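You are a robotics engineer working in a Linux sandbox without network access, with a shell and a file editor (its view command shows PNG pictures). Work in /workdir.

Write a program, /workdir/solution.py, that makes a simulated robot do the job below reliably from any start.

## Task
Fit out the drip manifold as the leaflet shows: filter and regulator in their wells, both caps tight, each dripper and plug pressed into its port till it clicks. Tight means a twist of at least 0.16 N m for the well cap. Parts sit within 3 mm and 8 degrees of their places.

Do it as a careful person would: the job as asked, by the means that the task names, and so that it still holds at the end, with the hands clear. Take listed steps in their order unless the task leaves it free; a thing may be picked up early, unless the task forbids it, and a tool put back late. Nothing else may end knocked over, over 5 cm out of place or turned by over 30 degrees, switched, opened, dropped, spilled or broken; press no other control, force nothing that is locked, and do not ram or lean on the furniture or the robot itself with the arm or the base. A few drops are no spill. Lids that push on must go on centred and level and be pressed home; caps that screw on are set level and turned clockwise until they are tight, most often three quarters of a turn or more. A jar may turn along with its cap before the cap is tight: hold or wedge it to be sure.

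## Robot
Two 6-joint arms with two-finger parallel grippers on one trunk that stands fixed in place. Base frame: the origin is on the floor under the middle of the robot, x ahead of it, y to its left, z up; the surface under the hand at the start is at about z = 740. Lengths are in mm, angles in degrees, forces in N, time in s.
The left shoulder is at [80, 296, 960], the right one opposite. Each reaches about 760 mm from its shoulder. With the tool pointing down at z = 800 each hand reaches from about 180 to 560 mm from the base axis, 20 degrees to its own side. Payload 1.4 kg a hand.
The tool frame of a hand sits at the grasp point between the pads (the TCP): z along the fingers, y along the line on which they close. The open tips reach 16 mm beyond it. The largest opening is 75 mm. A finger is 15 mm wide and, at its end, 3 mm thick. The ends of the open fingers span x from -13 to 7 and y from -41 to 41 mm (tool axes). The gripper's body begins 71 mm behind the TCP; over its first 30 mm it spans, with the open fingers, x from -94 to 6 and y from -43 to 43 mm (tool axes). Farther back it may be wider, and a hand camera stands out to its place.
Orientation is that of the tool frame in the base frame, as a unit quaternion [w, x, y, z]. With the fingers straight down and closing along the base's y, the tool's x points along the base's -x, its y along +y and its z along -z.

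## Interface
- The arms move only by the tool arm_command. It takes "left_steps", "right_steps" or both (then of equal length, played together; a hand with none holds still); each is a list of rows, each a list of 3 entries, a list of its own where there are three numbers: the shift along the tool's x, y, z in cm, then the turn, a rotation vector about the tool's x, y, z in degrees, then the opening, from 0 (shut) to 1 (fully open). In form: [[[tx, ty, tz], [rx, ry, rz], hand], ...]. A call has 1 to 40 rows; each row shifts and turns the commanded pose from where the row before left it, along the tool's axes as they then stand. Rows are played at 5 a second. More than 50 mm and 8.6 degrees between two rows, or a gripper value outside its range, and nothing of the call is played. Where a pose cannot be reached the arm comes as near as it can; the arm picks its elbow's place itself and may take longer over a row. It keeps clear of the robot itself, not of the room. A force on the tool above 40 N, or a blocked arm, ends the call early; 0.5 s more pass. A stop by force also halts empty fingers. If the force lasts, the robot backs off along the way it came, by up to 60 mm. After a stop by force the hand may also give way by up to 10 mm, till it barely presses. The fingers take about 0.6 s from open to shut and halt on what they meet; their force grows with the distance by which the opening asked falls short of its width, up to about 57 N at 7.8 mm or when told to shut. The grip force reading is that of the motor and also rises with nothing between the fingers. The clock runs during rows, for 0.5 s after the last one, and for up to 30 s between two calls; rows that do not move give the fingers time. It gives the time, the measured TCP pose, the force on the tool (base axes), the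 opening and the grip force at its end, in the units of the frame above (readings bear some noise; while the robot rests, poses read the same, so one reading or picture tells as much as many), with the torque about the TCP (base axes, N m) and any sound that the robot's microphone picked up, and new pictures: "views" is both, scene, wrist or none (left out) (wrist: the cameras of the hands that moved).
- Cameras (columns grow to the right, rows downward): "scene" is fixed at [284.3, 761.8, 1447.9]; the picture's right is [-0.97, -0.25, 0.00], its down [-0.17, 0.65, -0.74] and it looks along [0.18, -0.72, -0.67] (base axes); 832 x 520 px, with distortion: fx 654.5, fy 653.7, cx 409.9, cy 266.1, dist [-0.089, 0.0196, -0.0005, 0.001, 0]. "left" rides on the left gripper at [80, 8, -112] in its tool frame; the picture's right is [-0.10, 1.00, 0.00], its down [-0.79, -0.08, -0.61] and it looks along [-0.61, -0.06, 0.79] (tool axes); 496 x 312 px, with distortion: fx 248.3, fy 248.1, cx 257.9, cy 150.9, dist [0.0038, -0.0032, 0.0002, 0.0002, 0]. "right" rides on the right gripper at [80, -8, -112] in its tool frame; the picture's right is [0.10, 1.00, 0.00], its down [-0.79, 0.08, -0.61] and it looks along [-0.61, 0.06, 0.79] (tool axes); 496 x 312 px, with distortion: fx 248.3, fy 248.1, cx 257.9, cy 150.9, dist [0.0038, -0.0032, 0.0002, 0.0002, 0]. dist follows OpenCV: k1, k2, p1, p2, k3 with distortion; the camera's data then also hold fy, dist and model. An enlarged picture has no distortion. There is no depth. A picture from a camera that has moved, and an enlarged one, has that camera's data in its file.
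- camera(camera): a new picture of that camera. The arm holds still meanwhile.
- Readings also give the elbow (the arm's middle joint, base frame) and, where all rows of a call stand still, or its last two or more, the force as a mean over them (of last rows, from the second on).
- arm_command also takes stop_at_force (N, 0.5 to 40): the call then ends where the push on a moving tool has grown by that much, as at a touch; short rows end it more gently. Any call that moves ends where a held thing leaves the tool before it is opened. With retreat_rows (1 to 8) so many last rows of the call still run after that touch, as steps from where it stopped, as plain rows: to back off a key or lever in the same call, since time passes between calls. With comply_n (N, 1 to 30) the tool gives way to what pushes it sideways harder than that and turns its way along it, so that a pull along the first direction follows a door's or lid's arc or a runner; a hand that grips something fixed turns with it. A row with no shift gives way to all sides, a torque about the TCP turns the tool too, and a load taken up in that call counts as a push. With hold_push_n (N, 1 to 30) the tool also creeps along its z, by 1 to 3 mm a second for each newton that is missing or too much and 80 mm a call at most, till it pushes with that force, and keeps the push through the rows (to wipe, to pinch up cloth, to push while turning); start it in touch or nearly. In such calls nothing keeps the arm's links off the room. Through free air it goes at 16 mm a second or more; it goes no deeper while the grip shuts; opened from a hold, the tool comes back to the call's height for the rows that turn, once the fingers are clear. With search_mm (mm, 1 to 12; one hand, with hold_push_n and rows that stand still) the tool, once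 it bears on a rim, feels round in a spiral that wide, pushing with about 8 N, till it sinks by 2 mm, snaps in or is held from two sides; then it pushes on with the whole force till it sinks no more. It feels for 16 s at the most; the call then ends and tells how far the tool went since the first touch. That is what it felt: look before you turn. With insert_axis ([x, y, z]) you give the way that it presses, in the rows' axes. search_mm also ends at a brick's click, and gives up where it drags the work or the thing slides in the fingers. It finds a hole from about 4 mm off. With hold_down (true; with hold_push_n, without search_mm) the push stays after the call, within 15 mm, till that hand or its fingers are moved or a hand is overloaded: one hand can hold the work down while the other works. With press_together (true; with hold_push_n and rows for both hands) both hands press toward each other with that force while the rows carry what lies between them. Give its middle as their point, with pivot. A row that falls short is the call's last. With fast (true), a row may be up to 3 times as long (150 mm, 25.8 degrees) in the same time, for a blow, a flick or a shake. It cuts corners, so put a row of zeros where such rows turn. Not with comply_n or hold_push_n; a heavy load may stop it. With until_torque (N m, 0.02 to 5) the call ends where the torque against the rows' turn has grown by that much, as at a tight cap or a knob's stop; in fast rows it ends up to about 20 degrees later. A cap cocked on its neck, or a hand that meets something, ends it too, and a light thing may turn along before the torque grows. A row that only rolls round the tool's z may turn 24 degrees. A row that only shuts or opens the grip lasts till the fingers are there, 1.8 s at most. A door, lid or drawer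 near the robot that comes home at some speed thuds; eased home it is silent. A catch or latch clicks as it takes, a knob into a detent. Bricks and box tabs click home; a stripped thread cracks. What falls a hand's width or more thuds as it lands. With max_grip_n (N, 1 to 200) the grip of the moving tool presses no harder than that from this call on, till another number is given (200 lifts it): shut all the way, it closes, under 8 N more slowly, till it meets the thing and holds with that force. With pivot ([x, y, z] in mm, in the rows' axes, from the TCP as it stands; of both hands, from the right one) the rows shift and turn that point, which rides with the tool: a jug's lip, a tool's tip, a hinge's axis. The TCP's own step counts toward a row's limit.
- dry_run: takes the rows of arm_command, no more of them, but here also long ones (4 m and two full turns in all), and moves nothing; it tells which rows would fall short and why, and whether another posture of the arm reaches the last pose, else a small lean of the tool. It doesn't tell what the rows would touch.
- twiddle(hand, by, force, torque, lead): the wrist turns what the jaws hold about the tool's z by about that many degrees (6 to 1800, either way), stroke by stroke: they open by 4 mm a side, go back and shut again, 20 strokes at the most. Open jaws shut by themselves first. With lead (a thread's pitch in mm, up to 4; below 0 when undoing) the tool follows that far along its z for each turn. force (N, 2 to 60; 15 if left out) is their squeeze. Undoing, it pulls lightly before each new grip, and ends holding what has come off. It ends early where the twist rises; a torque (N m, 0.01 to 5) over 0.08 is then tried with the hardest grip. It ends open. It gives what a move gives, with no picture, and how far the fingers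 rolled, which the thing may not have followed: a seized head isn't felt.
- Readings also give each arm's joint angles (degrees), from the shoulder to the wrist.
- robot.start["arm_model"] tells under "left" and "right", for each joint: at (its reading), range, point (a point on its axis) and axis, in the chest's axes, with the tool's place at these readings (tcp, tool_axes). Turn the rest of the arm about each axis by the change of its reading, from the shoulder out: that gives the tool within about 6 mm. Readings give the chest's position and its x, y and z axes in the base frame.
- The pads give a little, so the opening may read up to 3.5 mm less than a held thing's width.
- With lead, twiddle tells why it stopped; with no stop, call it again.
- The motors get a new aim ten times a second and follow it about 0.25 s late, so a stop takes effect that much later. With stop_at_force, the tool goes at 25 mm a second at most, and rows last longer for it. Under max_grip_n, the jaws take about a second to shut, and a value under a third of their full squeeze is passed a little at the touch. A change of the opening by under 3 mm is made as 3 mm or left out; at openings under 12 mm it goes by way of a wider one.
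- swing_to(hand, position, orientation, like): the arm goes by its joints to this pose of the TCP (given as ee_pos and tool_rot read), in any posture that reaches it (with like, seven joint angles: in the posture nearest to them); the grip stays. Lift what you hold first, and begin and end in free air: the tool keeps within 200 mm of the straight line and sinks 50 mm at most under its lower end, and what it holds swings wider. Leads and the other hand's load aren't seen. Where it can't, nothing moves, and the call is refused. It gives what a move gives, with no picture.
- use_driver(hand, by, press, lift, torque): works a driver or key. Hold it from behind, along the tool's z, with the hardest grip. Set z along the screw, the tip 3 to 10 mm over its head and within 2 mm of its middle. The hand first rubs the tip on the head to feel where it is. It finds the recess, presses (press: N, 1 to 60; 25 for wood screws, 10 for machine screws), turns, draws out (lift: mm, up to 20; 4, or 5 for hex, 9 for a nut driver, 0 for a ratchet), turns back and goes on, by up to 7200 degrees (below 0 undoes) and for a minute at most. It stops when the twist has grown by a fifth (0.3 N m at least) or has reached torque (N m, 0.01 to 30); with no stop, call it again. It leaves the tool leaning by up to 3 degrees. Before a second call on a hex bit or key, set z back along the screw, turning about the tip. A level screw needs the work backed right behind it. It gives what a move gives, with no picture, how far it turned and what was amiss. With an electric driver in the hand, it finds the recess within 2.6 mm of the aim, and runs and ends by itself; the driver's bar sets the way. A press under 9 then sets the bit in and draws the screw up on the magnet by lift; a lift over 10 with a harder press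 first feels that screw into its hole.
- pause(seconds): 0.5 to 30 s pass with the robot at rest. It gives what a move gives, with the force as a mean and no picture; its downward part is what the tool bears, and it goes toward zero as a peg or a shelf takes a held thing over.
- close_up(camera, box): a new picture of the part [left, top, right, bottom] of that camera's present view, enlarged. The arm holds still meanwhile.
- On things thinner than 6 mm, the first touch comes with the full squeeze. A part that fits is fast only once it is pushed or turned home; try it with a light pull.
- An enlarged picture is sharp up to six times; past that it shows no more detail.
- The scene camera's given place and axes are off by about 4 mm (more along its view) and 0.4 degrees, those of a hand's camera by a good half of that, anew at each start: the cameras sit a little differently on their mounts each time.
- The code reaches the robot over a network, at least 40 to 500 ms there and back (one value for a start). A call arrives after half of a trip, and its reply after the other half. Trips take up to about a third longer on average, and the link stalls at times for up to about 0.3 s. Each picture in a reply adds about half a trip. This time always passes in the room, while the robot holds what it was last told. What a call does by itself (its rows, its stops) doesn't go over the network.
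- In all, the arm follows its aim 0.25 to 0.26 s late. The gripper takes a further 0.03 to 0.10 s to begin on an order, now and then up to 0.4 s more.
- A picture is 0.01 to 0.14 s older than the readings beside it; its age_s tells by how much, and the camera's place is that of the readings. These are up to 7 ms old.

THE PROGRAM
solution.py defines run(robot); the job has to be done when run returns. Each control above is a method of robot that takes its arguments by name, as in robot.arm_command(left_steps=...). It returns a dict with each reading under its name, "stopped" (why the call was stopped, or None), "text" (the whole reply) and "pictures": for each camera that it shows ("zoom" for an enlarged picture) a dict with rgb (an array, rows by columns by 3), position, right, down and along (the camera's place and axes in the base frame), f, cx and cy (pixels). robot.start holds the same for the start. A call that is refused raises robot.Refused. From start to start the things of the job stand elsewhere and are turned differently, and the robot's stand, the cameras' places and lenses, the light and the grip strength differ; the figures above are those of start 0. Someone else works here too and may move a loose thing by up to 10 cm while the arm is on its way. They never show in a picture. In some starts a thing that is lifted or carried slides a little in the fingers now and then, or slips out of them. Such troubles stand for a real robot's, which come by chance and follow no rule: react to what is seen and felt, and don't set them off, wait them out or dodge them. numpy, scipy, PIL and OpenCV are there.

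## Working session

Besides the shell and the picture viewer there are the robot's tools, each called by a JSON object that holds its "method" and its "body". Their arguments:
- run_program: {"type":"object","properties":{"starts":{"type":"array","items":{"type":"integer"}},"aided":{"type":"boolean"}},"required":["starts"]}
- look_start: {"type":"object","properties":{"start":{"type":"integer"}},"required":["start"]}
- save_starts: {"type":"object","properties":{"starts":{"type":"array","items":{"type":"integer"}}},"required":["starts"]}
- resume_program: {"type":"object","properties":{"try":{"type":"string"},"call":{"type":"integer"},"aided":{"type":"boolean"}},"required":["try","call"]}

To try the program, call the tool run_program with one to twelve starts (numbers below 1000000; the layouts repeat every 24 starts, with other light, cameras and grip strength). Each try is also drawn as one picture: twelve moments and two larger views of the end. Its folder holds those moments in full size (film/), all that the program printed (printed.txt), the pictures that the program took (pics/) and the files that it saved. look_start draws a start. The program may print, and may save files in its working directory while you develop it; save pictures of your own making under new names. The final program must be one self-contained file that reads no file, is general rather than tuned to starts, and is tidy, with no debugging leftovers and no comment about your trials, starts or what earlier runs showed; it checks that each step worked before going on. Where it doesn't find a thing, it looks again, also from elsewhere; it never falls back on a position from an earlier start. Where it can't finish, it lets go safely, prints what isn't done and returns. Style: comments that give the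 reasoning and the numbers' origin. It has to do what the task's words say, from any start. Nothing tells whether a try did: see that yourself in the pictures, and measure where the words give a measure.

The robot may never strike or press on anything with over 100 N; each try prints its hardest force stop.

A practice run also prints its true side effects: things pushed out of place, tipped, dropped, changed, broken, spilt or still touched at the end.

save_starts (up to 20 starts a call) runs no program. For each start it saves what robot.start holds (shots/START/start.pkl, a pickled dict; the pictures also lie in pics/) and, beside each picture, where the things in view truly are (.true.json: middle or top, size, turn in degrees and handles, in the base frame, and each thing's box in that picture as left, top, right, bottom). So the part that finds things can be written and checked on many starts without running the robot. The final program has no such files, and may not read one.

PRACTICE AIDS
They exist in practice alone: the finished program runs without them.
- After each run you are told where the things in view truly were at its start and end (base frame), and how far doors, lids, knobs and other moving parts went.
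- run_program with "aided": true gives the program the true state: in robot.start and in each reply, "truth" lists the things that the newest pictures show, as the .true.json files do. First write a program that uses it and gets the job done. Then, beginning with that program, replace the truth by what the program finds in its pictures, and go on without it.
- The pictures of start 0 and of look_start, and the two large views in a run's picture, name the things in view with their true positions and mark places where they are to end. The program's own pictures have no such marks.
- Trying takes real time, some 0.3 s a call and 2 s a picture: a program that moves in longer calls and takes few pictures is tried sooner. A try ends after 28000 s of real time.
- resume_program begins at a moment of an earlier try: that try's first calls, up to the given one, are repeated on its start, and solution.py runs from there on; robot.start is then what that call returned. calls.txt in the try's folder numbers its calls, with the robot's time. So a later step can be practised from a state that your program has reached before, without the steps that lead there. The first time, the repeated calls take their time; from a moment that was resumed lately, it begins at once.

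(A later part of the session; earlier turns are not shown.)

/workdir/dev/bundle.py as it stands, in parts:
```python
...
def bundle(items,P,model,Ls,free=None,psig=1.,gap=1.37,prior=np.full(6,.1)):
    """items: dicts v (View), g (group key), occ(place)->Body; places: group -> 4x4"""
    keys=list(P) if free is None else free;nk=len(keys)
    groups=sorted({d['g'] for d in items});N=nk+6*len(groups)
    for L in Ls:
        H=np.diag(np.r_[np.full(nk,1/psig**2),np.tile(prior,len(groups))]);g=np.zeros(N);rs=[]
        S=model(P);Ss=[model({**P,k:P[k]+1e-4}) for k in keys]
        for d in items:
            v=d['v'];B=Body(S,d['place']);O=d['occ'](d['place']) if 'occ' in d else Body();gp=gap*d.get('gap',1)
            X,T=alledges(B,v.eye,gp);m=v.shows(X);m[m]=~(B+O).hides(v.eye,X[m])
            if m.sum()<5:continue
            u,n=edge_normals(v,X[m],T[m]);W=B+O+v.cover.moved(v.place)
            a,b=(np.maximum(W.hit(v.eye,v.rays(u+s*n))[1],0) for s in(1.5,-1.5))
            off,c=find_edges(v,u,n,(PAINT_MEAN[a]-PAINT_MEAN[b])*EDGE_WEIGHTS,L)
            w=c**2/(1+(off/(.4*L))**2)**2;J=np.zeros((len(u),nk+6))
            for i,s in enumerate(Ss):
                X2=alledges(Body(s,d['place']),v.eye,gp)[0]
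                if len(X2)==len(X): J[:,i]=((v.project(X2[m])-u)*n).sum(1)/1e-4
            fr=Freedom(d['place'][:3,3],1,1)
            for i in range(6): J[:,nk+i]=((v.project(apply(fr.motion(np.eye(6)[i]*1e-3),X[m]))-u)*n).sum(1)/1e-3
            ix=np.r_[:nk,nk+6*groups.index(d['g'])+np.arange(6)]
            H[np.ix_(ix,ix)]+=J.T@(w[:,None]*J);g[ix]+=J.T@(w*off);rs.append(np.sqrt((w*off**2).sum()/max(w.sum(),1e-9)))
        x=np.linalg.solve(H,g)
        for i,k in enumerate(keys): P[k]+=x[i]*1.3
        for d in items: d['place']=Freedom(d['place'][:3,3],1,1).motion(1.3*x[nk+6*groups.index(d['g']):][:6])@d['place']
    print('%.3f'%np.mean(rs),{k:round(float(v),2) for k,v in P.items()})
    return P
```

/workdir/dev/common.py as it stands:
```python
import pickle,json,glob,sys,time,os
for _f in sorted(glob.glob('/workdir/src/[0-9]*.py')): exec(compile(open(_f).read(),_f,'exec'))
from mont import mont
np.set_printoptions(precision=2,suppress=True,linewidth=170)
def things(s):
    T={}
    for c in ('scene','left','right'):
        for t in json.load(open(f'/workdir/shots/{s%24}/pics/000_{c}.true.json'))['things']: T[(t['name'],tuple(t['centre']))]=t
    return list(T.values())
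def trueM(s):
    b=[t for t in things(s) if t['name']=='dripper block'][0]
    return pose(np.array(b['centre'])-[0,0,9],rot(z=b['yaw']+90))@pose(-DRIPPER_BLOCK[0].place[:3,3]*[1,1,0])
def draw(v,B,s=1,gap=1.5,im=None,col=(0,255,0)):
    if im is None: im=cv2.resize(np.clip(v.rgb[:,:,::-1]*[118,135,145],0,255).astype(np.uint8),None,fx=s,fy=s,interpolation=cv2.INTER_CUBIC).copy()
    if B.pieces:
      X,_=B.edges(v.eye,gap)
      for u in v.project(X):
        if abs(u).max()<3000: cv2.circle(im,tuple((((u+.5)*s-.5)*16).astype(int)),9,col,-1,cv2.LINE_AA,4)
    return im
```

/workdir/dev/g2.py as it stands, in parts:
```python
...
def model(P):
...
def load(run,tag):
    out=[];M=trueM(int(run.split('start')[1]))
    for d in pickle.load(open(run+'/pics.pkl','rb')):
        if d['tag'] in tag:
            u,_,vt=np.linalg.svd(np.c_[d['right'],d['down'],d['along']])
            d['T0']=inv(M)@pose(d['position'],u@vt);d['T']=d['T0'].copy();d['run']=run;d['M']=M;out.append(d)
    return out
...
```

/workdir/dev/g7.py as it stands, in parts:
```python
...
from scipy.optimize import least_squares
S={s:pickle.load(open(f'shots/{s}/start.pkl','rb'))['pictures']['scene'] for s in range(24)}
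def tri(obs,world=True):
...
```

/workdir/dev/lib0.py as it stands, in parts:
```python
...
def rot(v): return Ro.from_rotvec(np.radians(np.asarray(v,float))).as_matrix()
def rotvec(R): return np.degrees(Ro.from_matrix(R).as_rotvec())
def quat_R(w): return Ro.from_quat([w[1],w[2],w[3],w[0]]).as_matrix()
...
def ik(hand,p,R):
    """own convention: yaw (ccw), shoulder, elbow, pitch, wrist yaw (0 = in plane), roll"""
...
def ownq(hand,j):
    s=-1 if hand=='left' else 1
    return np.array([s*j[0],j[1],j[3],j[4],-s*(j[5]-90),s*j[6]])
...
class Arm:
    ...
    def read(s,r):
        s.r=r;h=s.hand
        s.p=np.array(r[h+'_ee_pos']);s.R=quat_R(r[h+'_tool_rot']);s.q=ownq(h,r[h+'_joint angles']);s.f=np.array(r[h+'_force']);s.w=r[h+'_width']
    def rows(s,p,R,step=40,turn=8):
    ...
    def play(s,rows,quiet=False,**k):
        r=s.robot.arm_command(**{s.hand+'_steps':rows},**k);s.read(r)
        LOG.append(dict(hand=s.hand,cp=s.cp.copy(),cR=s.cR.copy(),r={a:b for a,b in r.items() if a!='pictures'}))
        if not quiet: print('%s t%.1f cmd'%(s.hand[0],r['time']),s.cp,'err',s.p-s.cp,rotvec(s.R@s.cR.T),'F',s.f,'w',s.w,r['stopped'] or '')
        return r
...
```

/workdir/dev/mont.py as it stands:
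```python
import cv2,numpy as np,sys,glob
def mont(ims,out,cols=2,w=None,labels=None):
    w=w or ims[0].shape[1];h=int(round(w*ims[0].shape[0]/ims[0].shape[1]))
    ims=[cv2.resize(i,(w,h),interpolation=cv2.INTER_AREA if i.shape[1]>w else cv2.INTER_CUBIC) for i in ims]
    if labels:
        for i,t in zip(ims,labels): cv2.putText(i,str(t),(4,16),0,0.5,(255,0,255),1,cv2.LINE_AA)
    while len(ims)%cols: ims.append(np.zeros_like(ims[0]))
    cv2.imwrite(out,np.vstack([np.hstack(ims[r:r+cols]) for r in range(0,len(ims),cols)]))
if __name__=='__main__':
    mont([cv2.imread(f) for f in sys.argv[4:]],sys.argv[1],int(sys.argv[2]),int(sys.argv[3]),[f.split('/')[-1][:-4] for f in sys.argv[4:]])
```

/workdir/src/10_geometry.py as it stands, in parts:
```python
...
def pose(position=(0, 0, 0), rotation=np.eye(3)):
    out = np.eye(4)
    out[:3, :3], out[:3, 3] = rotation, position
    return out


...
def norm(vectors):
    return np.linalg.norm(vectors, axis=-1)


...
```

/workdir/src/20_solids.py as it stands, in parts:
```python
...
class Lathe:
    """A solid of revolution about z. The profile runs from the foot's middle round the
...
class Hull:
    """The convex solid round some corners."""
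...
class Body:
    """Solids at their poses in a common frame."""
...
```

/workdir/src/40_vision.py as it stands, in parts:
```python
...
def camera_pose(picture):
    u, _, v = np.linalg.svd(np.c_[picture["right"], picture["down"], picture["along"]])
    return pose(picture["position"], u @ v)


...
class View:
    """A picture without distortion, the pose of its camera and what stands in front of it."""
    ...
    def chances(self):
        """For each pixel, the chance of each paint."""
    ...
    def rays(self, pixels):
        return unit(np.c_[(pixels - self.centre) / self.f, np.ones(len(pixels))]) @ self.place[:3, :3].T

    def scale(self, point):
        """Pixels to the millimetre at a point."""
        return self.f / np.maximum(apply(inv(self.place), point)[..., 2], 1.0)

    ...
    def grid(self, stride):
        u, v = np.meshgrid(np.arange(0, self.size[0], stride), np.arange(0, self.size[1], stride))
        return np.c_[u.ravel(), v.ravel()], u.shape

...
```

View /workdir/v/a.jpg

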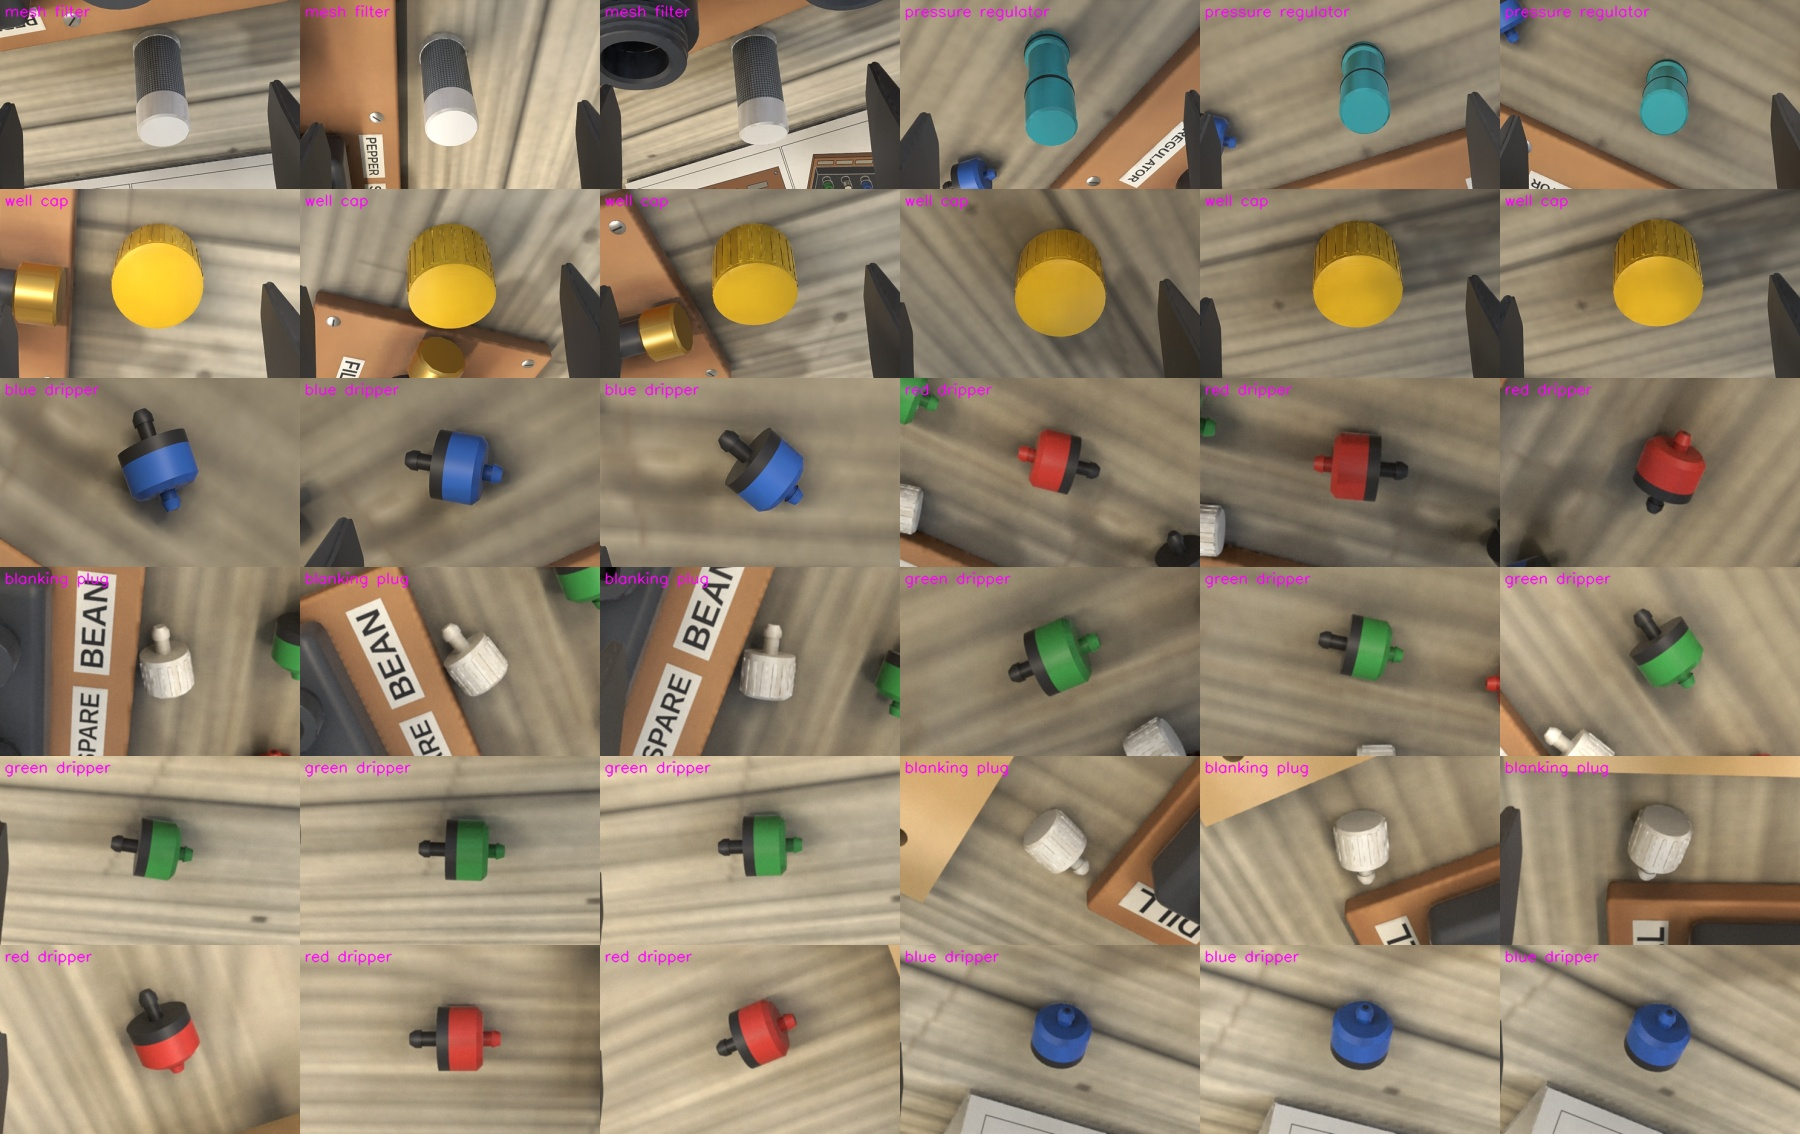

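View /workdir/v/b.jpg

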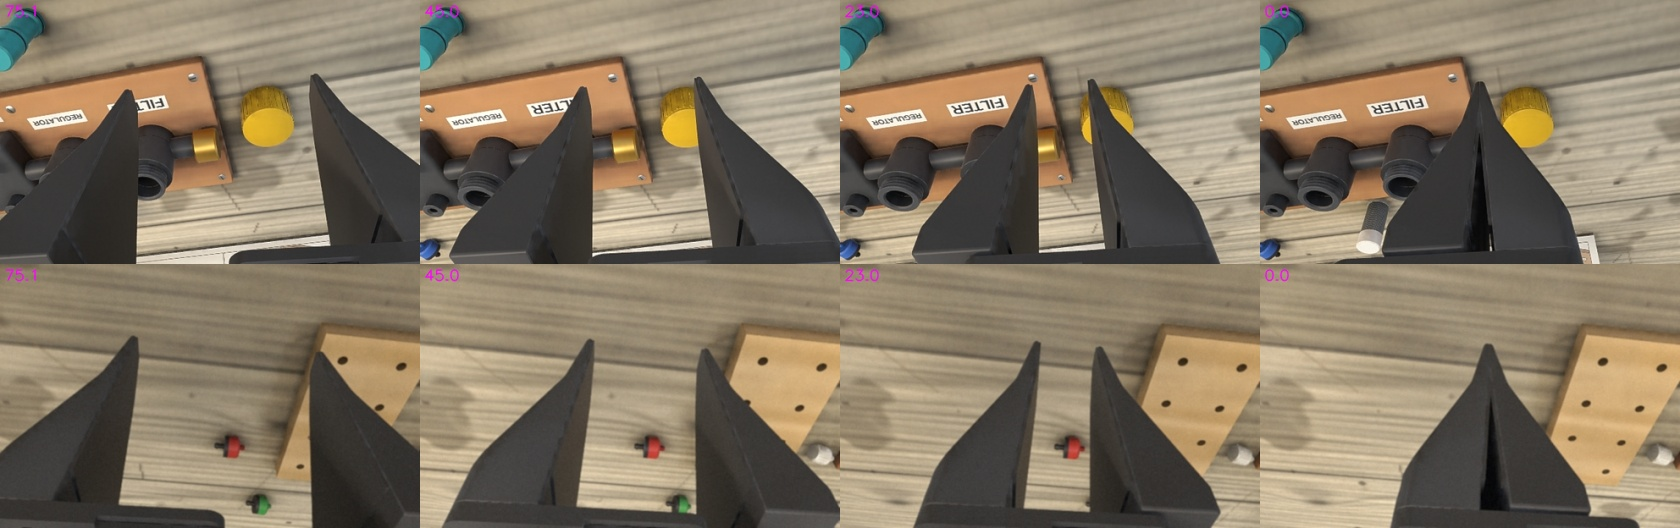

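```bash
cd /workdir && export OMP_NUM_THREADS=1 OPENBLAS_NUM_THREADS=1 && rm -f v/a.jpg v/b.jpg && cat > dev/g8.py <<'E'
from common import *
from bundle import bundle
P_=pickle.load(open('runs/007_start0/pics.pkl','rb'))
bench={}
for h in ('left','right'):
    bench[h]=np.median(np.vstack([d['rgb'][:120].reshape(-1,3) for d in P_ if d['tag']=='wide' and d['cam']==h]),0)
def barb(P,c): return [(0,0,c),(P['b0'],0,c),(P['b1'],P['z1'],c),(P['b1'],P['z2'],c),(P['b2'],P['z3'],c),(P['b2'],P['z4'],c)]
B0=dict(b0=1.8,b1=3,z1=2.7,z2=3.5,z3=4,b2=2.4,z4=10)
def dripper(c):
    return lambda P:[Lathe(barb(P,BLACK)+[(11,P['z4'],BLACK),(11,P['z5'],BLACK),(11,P['z6'],c),(P['r7'],P['z7'],c),(P['r8'],P['z7'],c),(P['r8'],P['z9'],c),(P['r10'],P['z9']+.5,c),(P['r11'],P['H'],c),(0,P['H'],c)])]
M={'dripper':(dripper,dict(B0,z5=14,z6=22,r7=8.5,z7=25,r8=2.4,z9=27.5,r10=3,r11=1.8,H=31)),
'plug':(lambda c:lambda P:[Lathe(barb(P,c)+[(9,P['z4'],c),(9,P['z5'],c),(P['r6'],P['H'],c),(0,P['H'],c)])],dict(B0,z5=24,r6=8,H=25)),
'filter':(lambda c:lambda P:[Lathe([(0,0,c),(P['r0'],0,c),(P['r0'],P['z1'],c),(P['r1'],P['z1'],c),(P['r1'],P['z2'],MESH),(12,P['z2'],c),(12,P['z3'],c),(P['r4'],P['H'],c),(0,P['H'],c)])],dict(r0=12,z1=4,r1=11.5,z2=40,z3=54,r4=11,H=55)),
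'regulator':(lambda c:lambda P:[Lathe([(0,0,c),(10,0,c),(10,P['z1'],c),(P['r1'],P['z2'],c),(P['r1'],P['z3'],c),(10,P['z4'],c),(10,P['z5'],c),(P['r4'],P['H'],c),(0,P['H'],c)])],dict(z1=7,z2=9,r1=8.5,z3=26,z4=28,z5=54,r4=9,H=55)),
'cap':(lambda c:lambda P:[Lathe([(0,0,c),(21,0,c),(21,P['z1'],c),(P['r1'],P['H'],c),(0,P['H'],c)])],dict(z1=31,r1=20,H=32))}
COL={'red':RED,'gre':GREEN,'blu':BLUE,'bla':WHITE,'mes':WHITE,'pre':TEAL,'wel':YELLOW}
ims=[]
for name in ['red dripper','green dripper','blue dripper','blanking plug','mesh filter','pressure regulator','well cap']:
    c=COL[name[:3]];mk,P=M[name.split()[1]];P=dict(P);model=mk(c);items=[]
    for i,d in enumerate(P_):
        if d['tag']!='part' or d['thing']['name']!=name:continue
        t=d['thing'];v=View(d,camera_pose(d),bench[d['cam']])
        px,sh=v.grid(5);rays=v.rays(px);ch=v.chances[px[:,1],px[:,0]]
        n,lab,st,cen=cv2.connectedComponentsWithStats(cv2.morphologyEx((ch[:,c]>.5).reshape(sh).astype(np.uint8),cv2.MORPH_OPEN,np.ones((3,3))))
        k=1+np.argmax([st[j,4]/(5+norm(cen[j]-[49,31]))**2 for j in range(1,n)]);tgt=cen[k]*5
        best=(-1e9,)
        for yaw in (np.arange(0,360,10) if t['tilt'] else [0]):
            pl=pose(t['centre'],rot(z=yaw)@rot(y=t['tilt']))@pose([0,0,-P['H']/2])
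            for it in range(2):
                pa=Body(model(P),pl).hit(v.eye,rays)[1];cc=px[pa==c].mean(0)
                pl=pose(v.place[:3,:2]@(tgt-cc)/v.scale(pl[:3,3]))@pl
            pa=Body(model(P),pl).hit(v.eye,rays)[1];m=pa>=0
            sc=(ch[m,pa[m]]-.4).sum()
            if sc>best[0]:best=(sc,pl)
        items.append(dict(v=v,g=i,place=best[1]))
    bundle(items,P,model,[12,10,8,6,6,5],free=[],gap=.47)
    bundle(items,P,model,[6,5,5,4,4,4,3,3,3,3],gap=.47)
    ims+=[draw(d['v'],Body(model(P),d['place']),1,.7)[30:280,100:400] for d in items[:6]]
mont(ims,'v/a.jpg',6)
E
python dev/g8.py
```

```text
0.639 {'b0': 1.8, 'b1': 3.0, 'z1': 2.7, 'z2': 3.5, 'z3': 4.0, 'b2': 2.4, 'z4': 10.0, 'z5': 14.0, 'z6': 22.0, 'r7': 8.5, 'z7': 25.0, 'r8': 2.4, 'z9': 27.5, 'r10': 3.0, 'r11': 1.8, 'H': 31.0}
0.326 {'b0': 1.84, 'b1': 3.11, 'z1': 1.88, 'z2': 4.01, 'z3': 3.54, 'b2': 2.52, 'z4': 10.09, 'z5': 14.1, 'z6': 23.28, 'r7': 8.96, 'z7': 25.32, 'r8': 2.49, 'z9': 27.86, 'r10': 3.19, 'r11': 2.05, 'H': 31.44}
0.691 {'b0': 1.8, 'b1': 3.0, 'z1': 2.7, 'z2': 3.5, 'z3': 4.0, 'b2': 2.4, 'z4': 10.0, 'z5': 14.0, 'z6': 22.0, 'r7': 8.5, 'z7': 25.0, 'r8': 2.4, 'z9': 27.5, 'r10': 3.0, 'r11': 1.8, 'H': 31.0}
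0.325 {'b0': 1.96, 'b1': 3.16, 'z1': 2.26, 'z2': 4.01, 'z3': 3.82, 'b2': 2.54, 'z4': 10.1, 'z5': 14.13, 'z6': 23.33, 'r7': 8.92, 'z7': 25.34, 'r8': 2.55, 'z9': 27.91, 'r10': 3.14, 'r11': 2.12, 'H': 31.43}
0.647 {'b0': 1.8, 'b1': 3.0, 'z1': 2.7, 'z2': 3.5, 'z3': 4.0, 'b2': 2.4, 'z4': 10.0, 'z5': 14.0, 'z6': 22.0, 'r7': 8.5, 'z7': 25.0, 'r8': 2.4, 'z9': 27.5, 'r10': 3.0, 'r11': 1.8, 'H': 31.0}
0.299 {'b0': 1.87, 'b1': 3.16, 'z1': 1.86, 'z2': 4.06, 'z3': 3.93, 'b2': 2.55, 'z4': 10.11, 'z5': 14.14, 'z6': 23.21, 'r7': 9.01, 'z7': 25.28, 'r8': 2.59, 'z9': 27.76, 'r10': 3.29, 'r11': 1.04, 'H': 31.37}
0.938 {'b0': 1.8, 'b1': 3.0, 'z1': 2.7, 'z2': 3.5, 'z3': 4.0, 'b2': 2.4, 'z4': 10.0, 'z5': 24.0, 'r6': 8.0, 'H': 25.0}
0.524 {'b0': 1.78, 'b1': 3.07, 'z1': 1.72, 'z2': 3.94, 'z3': 3.85, 'b2': 2.53, 'z4': 9.65, 'z5': 22.96, 'r6': 7.75, 'H': 24.07}
1.177 {'r0': 12.0, 'z1': 4.0, 'r1': 11.5, 'z2': 40.0, 'z3': 54.0, 'r4': 11.0, 'H': 55.0}
0.591 {'r0': 11.57, 'z1': 3.01, 'r1': 11.56, 'z2': 39.26, 'z3': 52.74, 'r4': 11.99, 'H': 52.74}
0.812 {'z1': 7.0, 'z2': 9.0, 'r1': 8.5, 'z3': 26.0, 'z4': 28.0, 'z5': 54.0, 'r4': 9.0, 'H': 55.0}
0.291 {'z1': 4.84, 'z2': 7.87, 'r1': 8.54, 'z3': 27.11, 'z4': 30.03, 'z5': 53.11, 'r4': 10.01, 'H': 53.11}
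0.806 {'z1': 31.0, 'r1': 20.0, 'H': 32.0}
0.334 {'z1': 28.92, 'r1': 20.8, 'H': 30.23}
```

View /workdir/v/a.jpg

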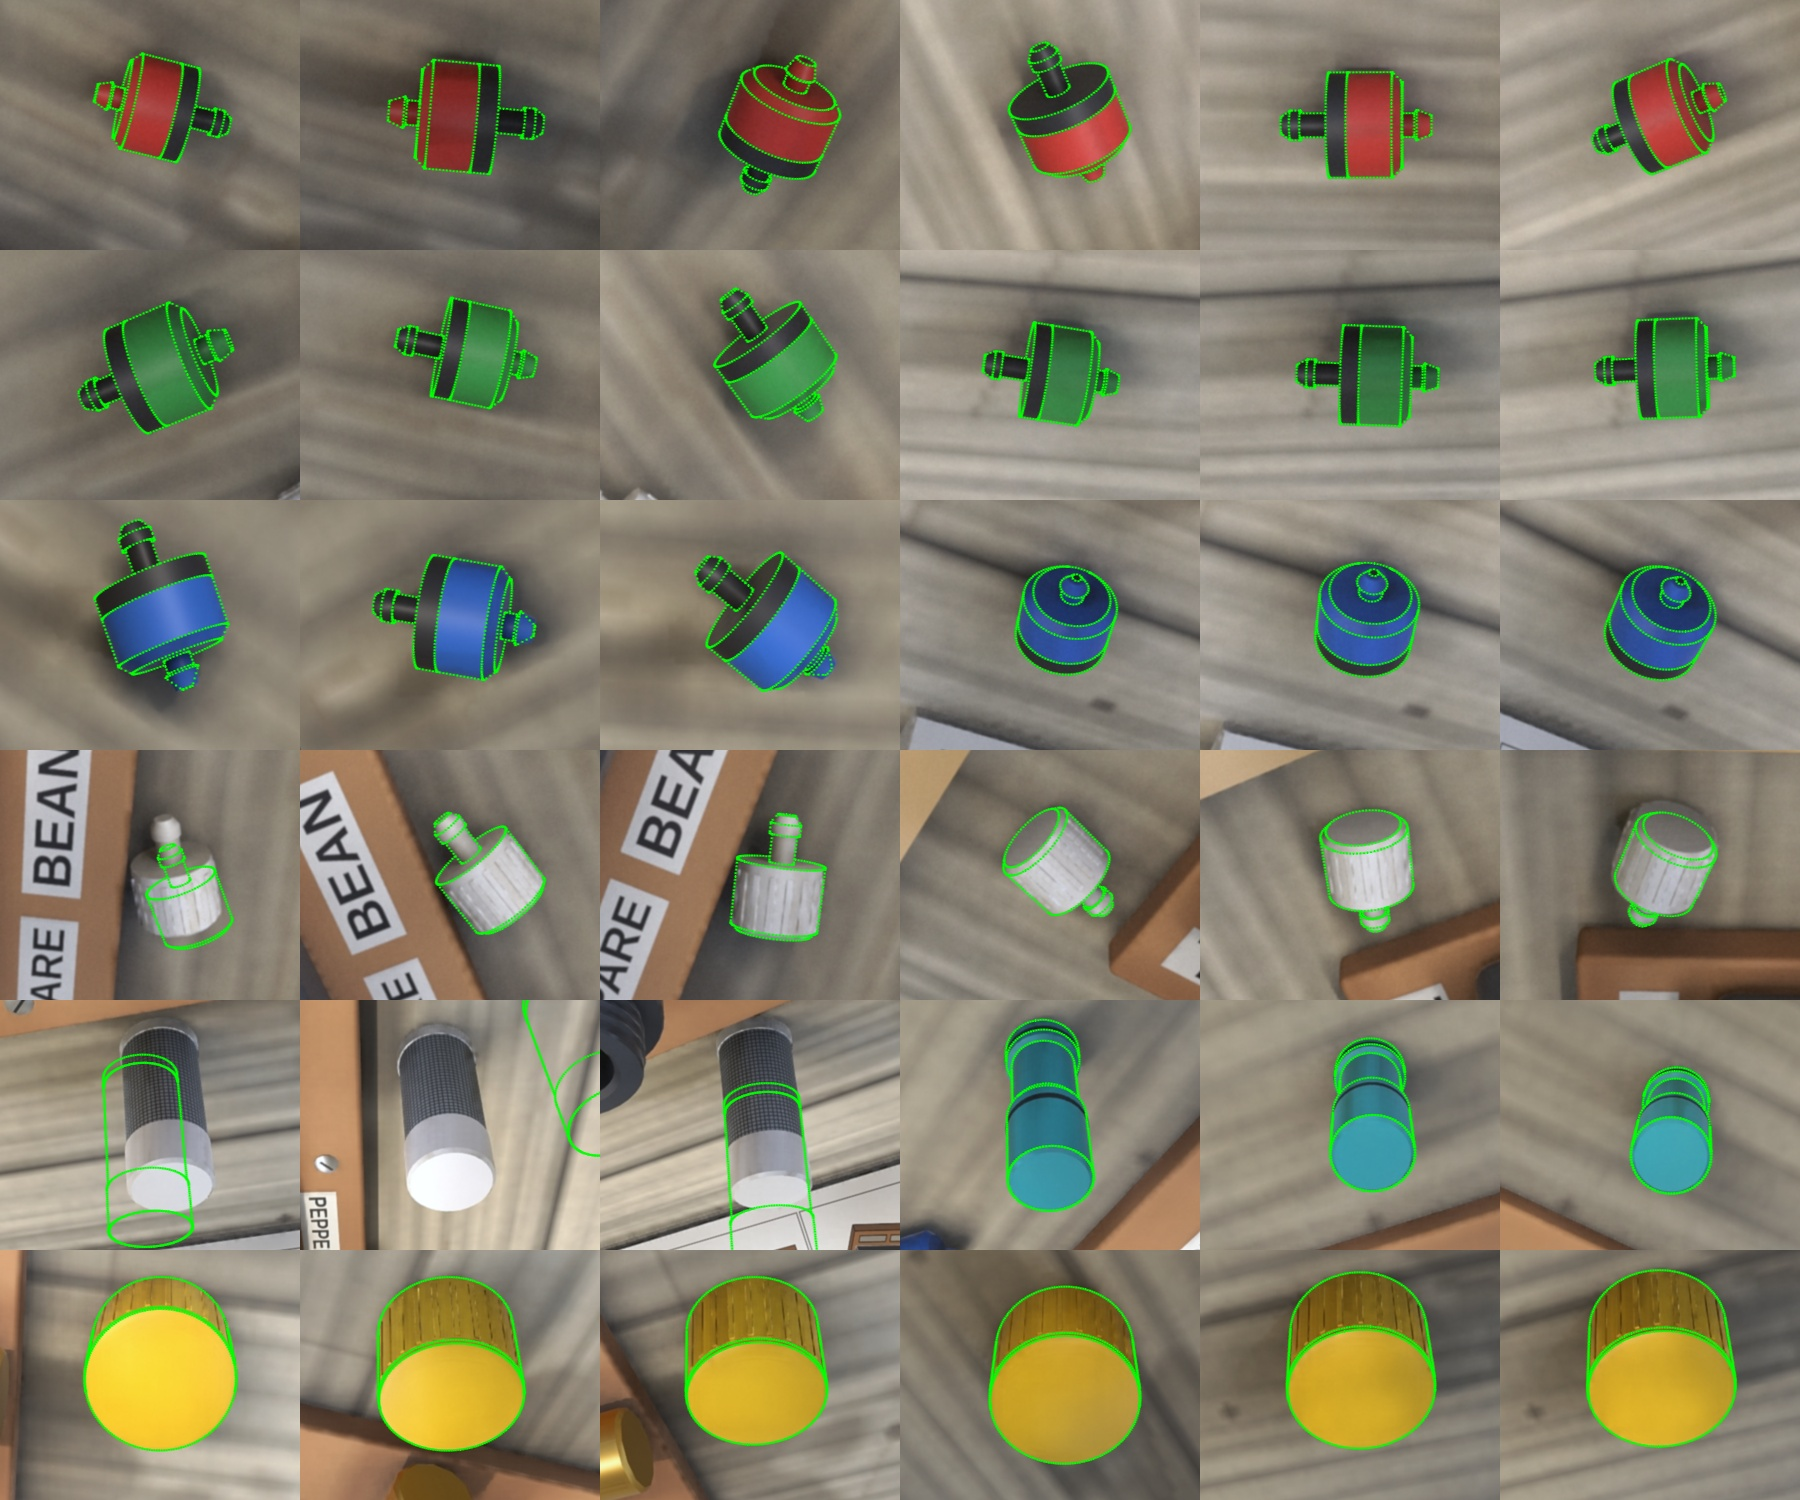

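```bash
cd /workdir && export OMP_NUM_THREADS=1 OPENBLAS_NUM_THREADS=1 && rm -f v/a.jpg v/b.jpg && cat > dev/g9.py <<'E'
from common import *
from bundle import bundle
import lib0
P_=pickle.load(open('runs/007_start0/pics.pkl','rb'))
bench={}
for h in ('left','right'):
    bench[h]=np.median(np.vstack([d['rgb'][:120].reshape(-1,3) for d in P_ if d['tag']=='wide' and d['cam']==h]),0)
FP=dict(tip=16,a0=-3,b0=6,c0=5,t0=2.5, a1=-15,b1=6,c1=5,t1=6, a2=-37,b2=6,c2=5,t2=16, a3=-52,b3=6,c3=5,t3=21)
def fing(P,w):
    Z=[P['tip'],0,-30,-48]
    sec=[[(P['a%d'%i],0,z),(P['b%d'%i],0,z),(P['c%d'%i],P['t%d'%i],z),(P['a%d'%i],P['t%d'%i]*.7,z)] for i,z in enumerate(Z)]
    return [Hull([(x,s*(w/2+y),z) for x,y,z in sec[i]+sec[i+1]],SIDE) for i in range(3) for s in(1,-1)]
items=[]
cover=lambda C:Body(GRIPPER_BODY,inv(C))
for d in P_:
    if d['tag']=='fing':
        C=inv(pose(d['p'],d['R']))@camera_pose(d)
        items.append(dict(v=View(d,C,bench[d['cam']],cover(C)),g='0'+d['cam'],place=np.eye(4),w=d['w']))
for s in range(24):
    S=pickle.load(open(f'shots/{s}/start.pkl','rb'))
    for h in('left','right'):
        d=dict(S['pictures'][h]);K=np.array([[d['f'],0,d['cx']],[0,d['fy'],d['cy']],[0,0,1]]);K2=np.array([[2*d['f'],0,2*d['cx']-200],[0,2*d['f'],2*d['cy']-150],[0,0,1]])
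        b=np.median(d['rgb'][100:].reshape(-1,3),0)
        m=cv2.initUndistortRectifyMap(K,np.array(d['dist']),None,K2,(600,377),cv2.CV_32FC1);d['rgb']=cv2.remap(d['rgb'],*m,cv2.INTER_CUBIC);d.update(f=K2[0,0],cx=K2[0,2],cy=K2[1,2])
        C=inv(pose(S[h+'_ee_pos'],lib0.quat_R(S[h+'_tool_rot'])))@camera_pose(d)
        if s<4:print(s,h,C[:3,3],C[:3,2],d['f']/2)
        items.append(dict(v=View(d,C,np.array([140,130,110.]),cover(C)),g=str(s)+h,place=np.eye(4),w=S[h+'_width']))
import bundle as Bm
src=open('dev/bundle.py').read().replace("S=model(P);Ss=[model({**P,k:P[k]+1e-4}) for k in keys]","cache={}").replace("v=d['v'];B=","w_=round(d['w']) if d['w']>70 else d['w']\n            if w_ not in cache:cache[w_]=(model(P,w_),[model({**P,k:P[k]+1e-4},w_) for k in keys])\n            S,Ss=cache[w_];v=d['v'];B=")
exec(src)
pr=np.array([.2,.2,.2,300,300,300])
bundle(items,FP,fing,[14,12,10,8],free=[],prior=pr)
for rep in range(4):
    bundle(items,FP,fing,[8,6,4] if rep<2 else [4,3,3],prior=pr,psig=.3)
    G={d['g']:d['place'] for d in items};E=np.array([np.r_[(inv(p)@pose([80,0,-112]))[:3,3]-[80,0,-112],rotvec(p)] for p in G.values()]);print(np.median(E,0),E.std(0))
    m=pose(np.median([p[:3,3] for p in G.values()],0),rot(*np.median([rotvec(p) for p in G.values()],0)))
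    if rep<3:
      for d in items:d['place']=d['place']@inv(m)
print(E[:12])
mont([draw(d['v'],Body(fing(FP,d['w']),d['place']),1,1) for d in items[:16]],'v/a.jpg',4)
E
python dev/g9.py
```

```text
0 left [  80.48    7.9  -112.79] [-0.61 -0.06  0.79] 248.3
0 right [  79.96   -8.75 -111.8 ] [-0.61  0.06  0.79] 248.3
1 left [  80.61    7.98 -112.85] [-0.61 -0.06  0.79] 248.3
1 right [  79.71   -9.04 -111.74] [-0.61  0.06  0.79] 248.3
2 left [  80.49    7.75 -112.71] [-0.61 -0.06  0.79] 248.3
2 right [  79.27   -8.89 -111.83] [-0.61  0.06  0.79] 248.3
3 left [  80.51    7.99 -112.95] [-0.61 -0.06  0.79] 248.3
3 right [  79.94   -8.39 -111.68] [-0.61  0.06  0.79] 248.3
1.732 {'tip': 16.0, 'a0': -3.0, 'b0': 6.0, 'c0': 5.0, 't0': 2.5, 'a1': -15.0, 'b1': 6.0, 'c1': 5.0, 't1': 6.0, 'a2': -37.0, 'b2': 6.0, 'c2': 5.0, 't2': 16.0, 'a3': -52.0, 'b3': 6.0, 'c3': 5.0, 't3': 21.0}
0.783 {'tip': 11.47, 'a0': -3.26, 'b0': 6.47, 'c0': 7.34, 't0': 2.63, 'a1': -14.71, 'b1': 6.22, 'c1': 5.35, 't1': 5.61, 'a2': -33.62, 'b2': 5.68, 'c2': 6.71, 't2': 13.54, 'a3': -51.71, 'b3': 5.88, 'c3': 6.54, 't3': 21.78}
[ 0.4   0.49 -3.59  0.04  0.02  0.01] [1.69 1.02 2.15 0.15 0.08 0.22]
0.774 {'tip': 12.98, 'a0': -3.56, 'b0': 7.05, 'c0': 7.68, 't0': 2.84, 'a1': -15.48, 'b1': 6.22, 'c1': 5.45, 't1': 5.89, 'a2': -34.33, 'b2': 3.79, 'c2': 8.39, 't2': 12.84, 'a3': -51.77, 'b3': 5.78, 'c3': 7.0, 't3': 22.43}
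[ 0.7   0.32 -1.68  0.02  0.    0.03] [1.78 1.08 2.52 0.15 0.1  0.21]
0.618 {'tip': 13.83, 'a0': -3.72, 'b0': 7.05, 'c0': 7.67, 't0': 2.7, 'a1': -16.12, 'b1': 6.61, 'c1': 5.44, 't1': 6.26, 'a2': -34.89, 'b2': 3.35, 'c2': 9.06, 't2': 12.44, 'a3': -51.76, 'b3': 5.88, 'c3': 7.06, 't3': 22.65}
[ 0.63  0.2  -0.49  0.03  0.    0.01] [1.84 1.09 2.65 0.15 0.1  0.21]
0.584 {'tip': 13.67, 'a0': -3.78, 'b0': 6.56, 'c0': 7.88, 't0': 2.32, 'a1': -16.12, 'b1': 6.76, 'c1': 5.61, 't1': 6.12, 'a2': -34.97, 'b2': 3.04, 'c2': 9.13, 't2': 12.16, 'a3': -51.77, 'b3': 5.99, 'c3': 6.83, 't3': 22.64}
[ 0.47  0.24 -0.66  0.02  0.01  0.  ] [1.95 1.12 2.77 0.16 0.11 0.21]
[[ 0.03 -0.12  1.    0.16  0.13 -0.01]
 [-0.09 -0.83 -0.62  0.09  0.05 -0.32]
 [-0.13 -0.11 -3.05  0.02 -0.06 -0.24]
 [ 2.97 -0.12 -5.02 -0.12 -0.14  0.05]
 [-0.89 -2.22  3.17 -0.01  0.04 -0.32]
 [ 2.64  0.99 -0.44  0.   -0.1   0.3 ]
 [-0.89  1.34  0.72  0.09 -0.02 -0.16]
 [-4.66 -0.09  6.77  0.16 -0.09  0.17]
 [-1.65  1.12  0.15  0.02  0.23  0.01]
 [-1.   -0.72 -0.38  0.07  0.    0.16]
 [ 1.82 -0.71 -5.06 -0.02  0.1  -0.23]
 [ 2.76  0.93 -4.65  0.36  0.06  0.05]]
```

View /workdir/v/a.jpg

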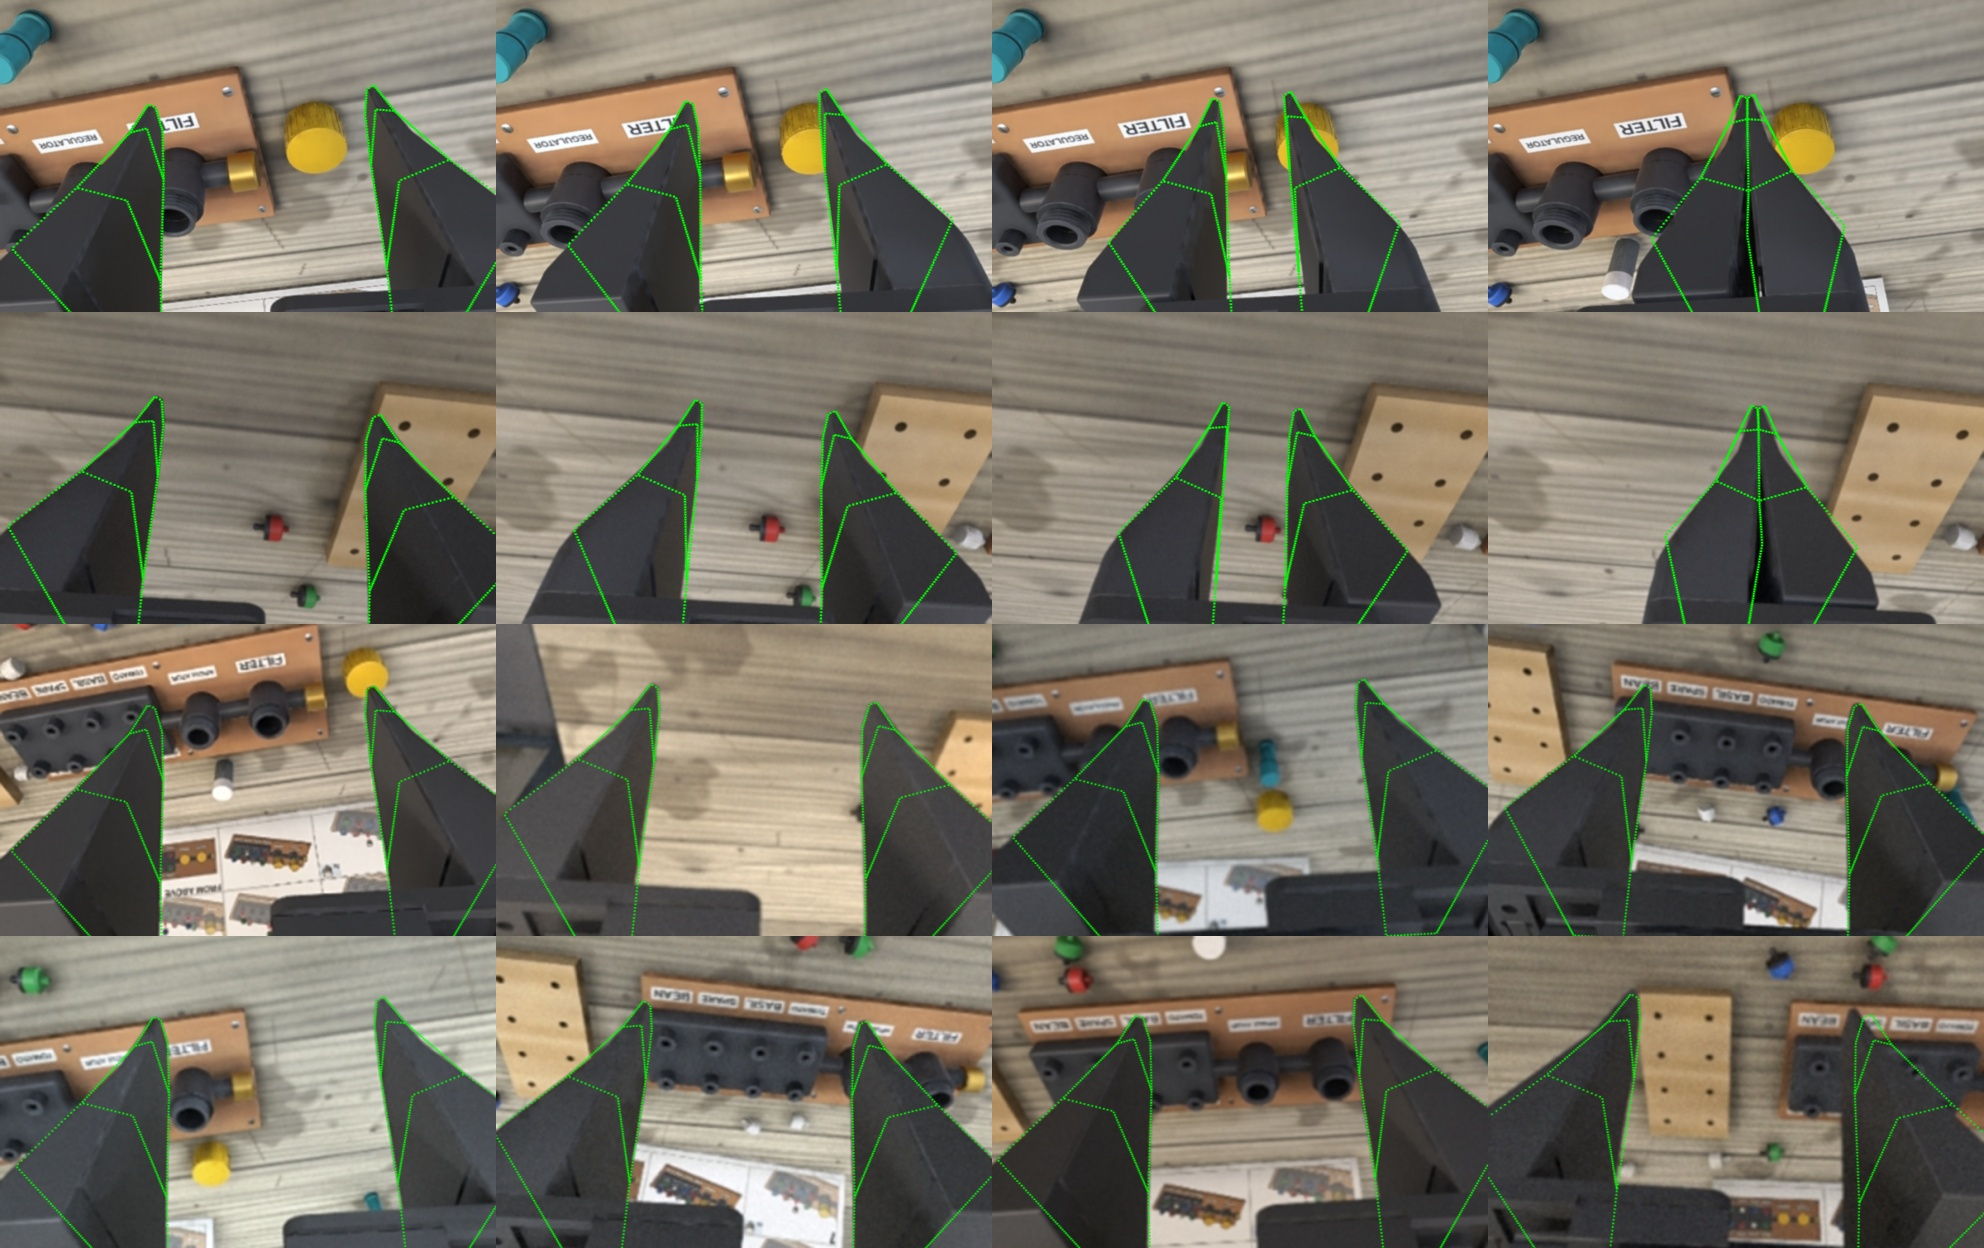

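```bash
cd /workdir && export OMP_NUM_THREADS=1 OPENBLAS_NUM_THREADS=1 && rm -f v/a.jpg && cat > /tmp/t.py <<'E'
import sys;sys.path.insert(0,'dev')
from common import *
import lib0
for s in range(0,24,4):
    S=pickle.load(open(f'shots/{s}/start.pkl','rb'))
    print(S['chest position'],np.array(S['chest axes'])[0]*1000,[ (lib0.ik(h,np.array(S[h+'_ee_pos']),lib0.quat_R(S[h+'_tool_rot']))-lib0.ownq(h,S[h+'_joint angles'])) for h in('left','right')],S['left_ee_pos'],S['right_ee_pos'])
print({k:v for k,v in S['pictures']['left'].items() if k!='rgb'})
print([k for k in S])
L=pickle.load(open('runs/007_start0/log.pkl','rb'))
for h in('left','right'):
  E=np.array([lib0.ik(h,np.array(d['r'][h+'_ee_pos']),lib0.quat_R(d['r'][h+'_tool_rot']))-lib0.ownq(h,d['r'][h+'_joint angles']) for d in L if d['hand']==h]);print(E.mean(0),E.std(0))
P=pickle.load(open('runs/007_start0/pics.pkl','rb'))
for h in('left','right'):
  C=[inv(pose(d['p'],d['R']))@camera_pose(d) for d in P if d['cam']==h and d['tag']=='wide']
  E=np.array([np.r_[c[:3,3],rotvec(c@inv(C[0]))] for c in C]);print(E.mean(0),E.std(0))
print({k:v for k,v in P[5].items() if k in('position','right','down','along','f','cx','cy','age_s')})
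print(L[-1]['r']['text'])
ims=[pickle.load(open(f'shots/{s}/start.pkl','rb'))['pictures']['scene']['rgb'][:,:,::-1].copy() for s in range(24)]
mont(ims,'v/a.jpg',4,500,list(range(24)))
E
python /tmp/t.py
```

```text
[-0.0, -0.1, 960.0] [1000.    -0.4    0. ] [array([-0.05,  0.06, -0.1 ,  0.05, -0.06,  0.01]), array([ 0.01,  0.07, -0.03,  0.01, -0.01,  0.01])] [319.4, 236.7, 1025.8] [284.2, -423.1, 978.9]
[0.0, 0.2, 959.9] [1000.    0.    0.] [array([ 0.05, -0.04, -0.01, -0.06, -0.04,  0.07]), array([-0.03, -0.02,  0.01,  0.02,  0.01, -0.07])] [268.5, -30.5, 983.4] [286.0, -433.1, 979.7]
[0.1, -0.1, 959.9] [1000.    -0.4    0. ] [array([ 0.03, -0.  , -0.  , -0.02,  0.03,  0.02]), array([-0.1 , -0.02,  0.09,  0.  ,  0.02, -0.05])] [262.9, 66.3, 983.2] [321.1, -227.7, 980.1]
[0.1, 0.2, 960.0] [1000.    0.    0.] [array([ 0.08, -0.06,  0.  , -0.03, -0.1 , -0.  ]), array([-0.02,  0.  , -0.01, -0.02,  0.04,  0.  ])] [278.7, 187.4, 1016.8] [279.9, -434.6, 977.2]
[0.0, -0.1, 960.2] [1000.    -0.4    0. ] [array([-0.02,  0.02, -0.02, -0.01, -0.1 ,  0.08]), array([ 0.01, -0.19,  0.15, -0.08,  0.01,  0.  ])] [323.2, 228.8, 980.8] [295.4, -403.4, 978.9]
[0.2, 0.4, 960.0] [1000.    -0.4    0. ] [array([ 0.04,  0.05, -0.01,  0.03, -0.06,  0.05]), array([ 0.  , -0.02,  0.09,  0.01, -0.03,  0.03])] [261.3, 79.1, 981.3] [297.1, -147.8, 980.5]
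{'position': array([ 180.5,   88. , 1093.6]), 'right': array([ 0.11,  0.99, -0.  ]), 'down': array([ 0.78, -0.09,  0.62]), 'along': array([ 0.61, -0.07, -0.79]), 'f': 248.3, 'cx': 257.9, 'cy': 150.9, 'fy': 248.1, 'dist': array([ 0., -0.,  0.,  0.,  0.]), 'model': 'radial', 'age_s': 0.077}
['stopped', 'text', 'time', 'left_ee_pos', 'left_tool_rot', 'left_force', 'left_moment', 'left_width', 'left_gripper_force', 'left_joint angles', 'left_elbow', 'right_ee_pos', 'right_tool_rot', 'right_force', 'right_moment', 'right_width', 'right_gripper_force', 'right_joint angles', 'right_elbow', 'chest position', 'chest axes', 'pictures', 'arm_model']
[-0.01 -0.02  0.03 -0.02  0.    0.01] [0.04 0.07 0.1  0.09 0.03 0.05]
[ 0.01 -0.01  0.01  0.   -0.01  0.  ] [0.04 0.06 0.1  0.1  0.05 0.06]
[  80.32    7.87 -112.82   -0.04    0.01    0.04] [0.27 0.23 0.21 0.08 0.06 0.08]
[  79.64   -8.68 -111.63   -0.11   -0.02   -0.04] [0.2  0.17 0.34 0.11 0.1  0.06]
{'position': array([398.3, 154.6, 931.4]), 'right': array([0.1 , 0.99, 0.02]), 'down': array([ 0.58, -0.08,  0.81]), 'along': array([ 0.81, -0.07, -0.59]), 'f': 821.3, 'cx': 234.5, 'cy': 258.1, 'age_s': 0.027}
time: 238.6
left_ee_pos: [209.5, 483.8, 985.6]
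left_tool_rot: [-0.07, -0.544, 0.834, 0.055]
left_force: [-0.2, 0.0, 0.2]
left_mean force: [0.26, -0.06, 0.16]
left_moment: [-0.03, -0.01, -0.01]
left_width: 74.7
left_gripper_force: 0.1
left_joint angles: [-48.4, 6.9, 0.0, 97.3, 81.9, 98.2, 18.3]
left_elbow: [93.8, 339.0, 1222.2]
right_ee_pos: [431.3, -379.9, 849.7]
right_tool_rot: [0.302, 0.088, 0.949, -0.031]
right_force: [-0.9, 0.5, -0.9]
right_mean force: [-0.56, 1.09, -0.84]
right_moment: [-0.04, -0.05, -0.05]
right_width: 0.0
right_gripper_force: 38.6
right_joint angles: [-12.2, 11.4, 0.0, 128.3, 4.9, 89.4, -1.5]
right_elbow: [129.8, -315.2, 1218.9]
right joints allow a turn about the tool's z of: [120.0, -120.0]
chest position: [-0.0, 0.0, 959.9]
chest axes: [[1.0, 0.0, 0.0], [0.0, 1.0, 0.0], [0.0, 0.0, 1.0]]
```

View /workdir/v/a.jpg

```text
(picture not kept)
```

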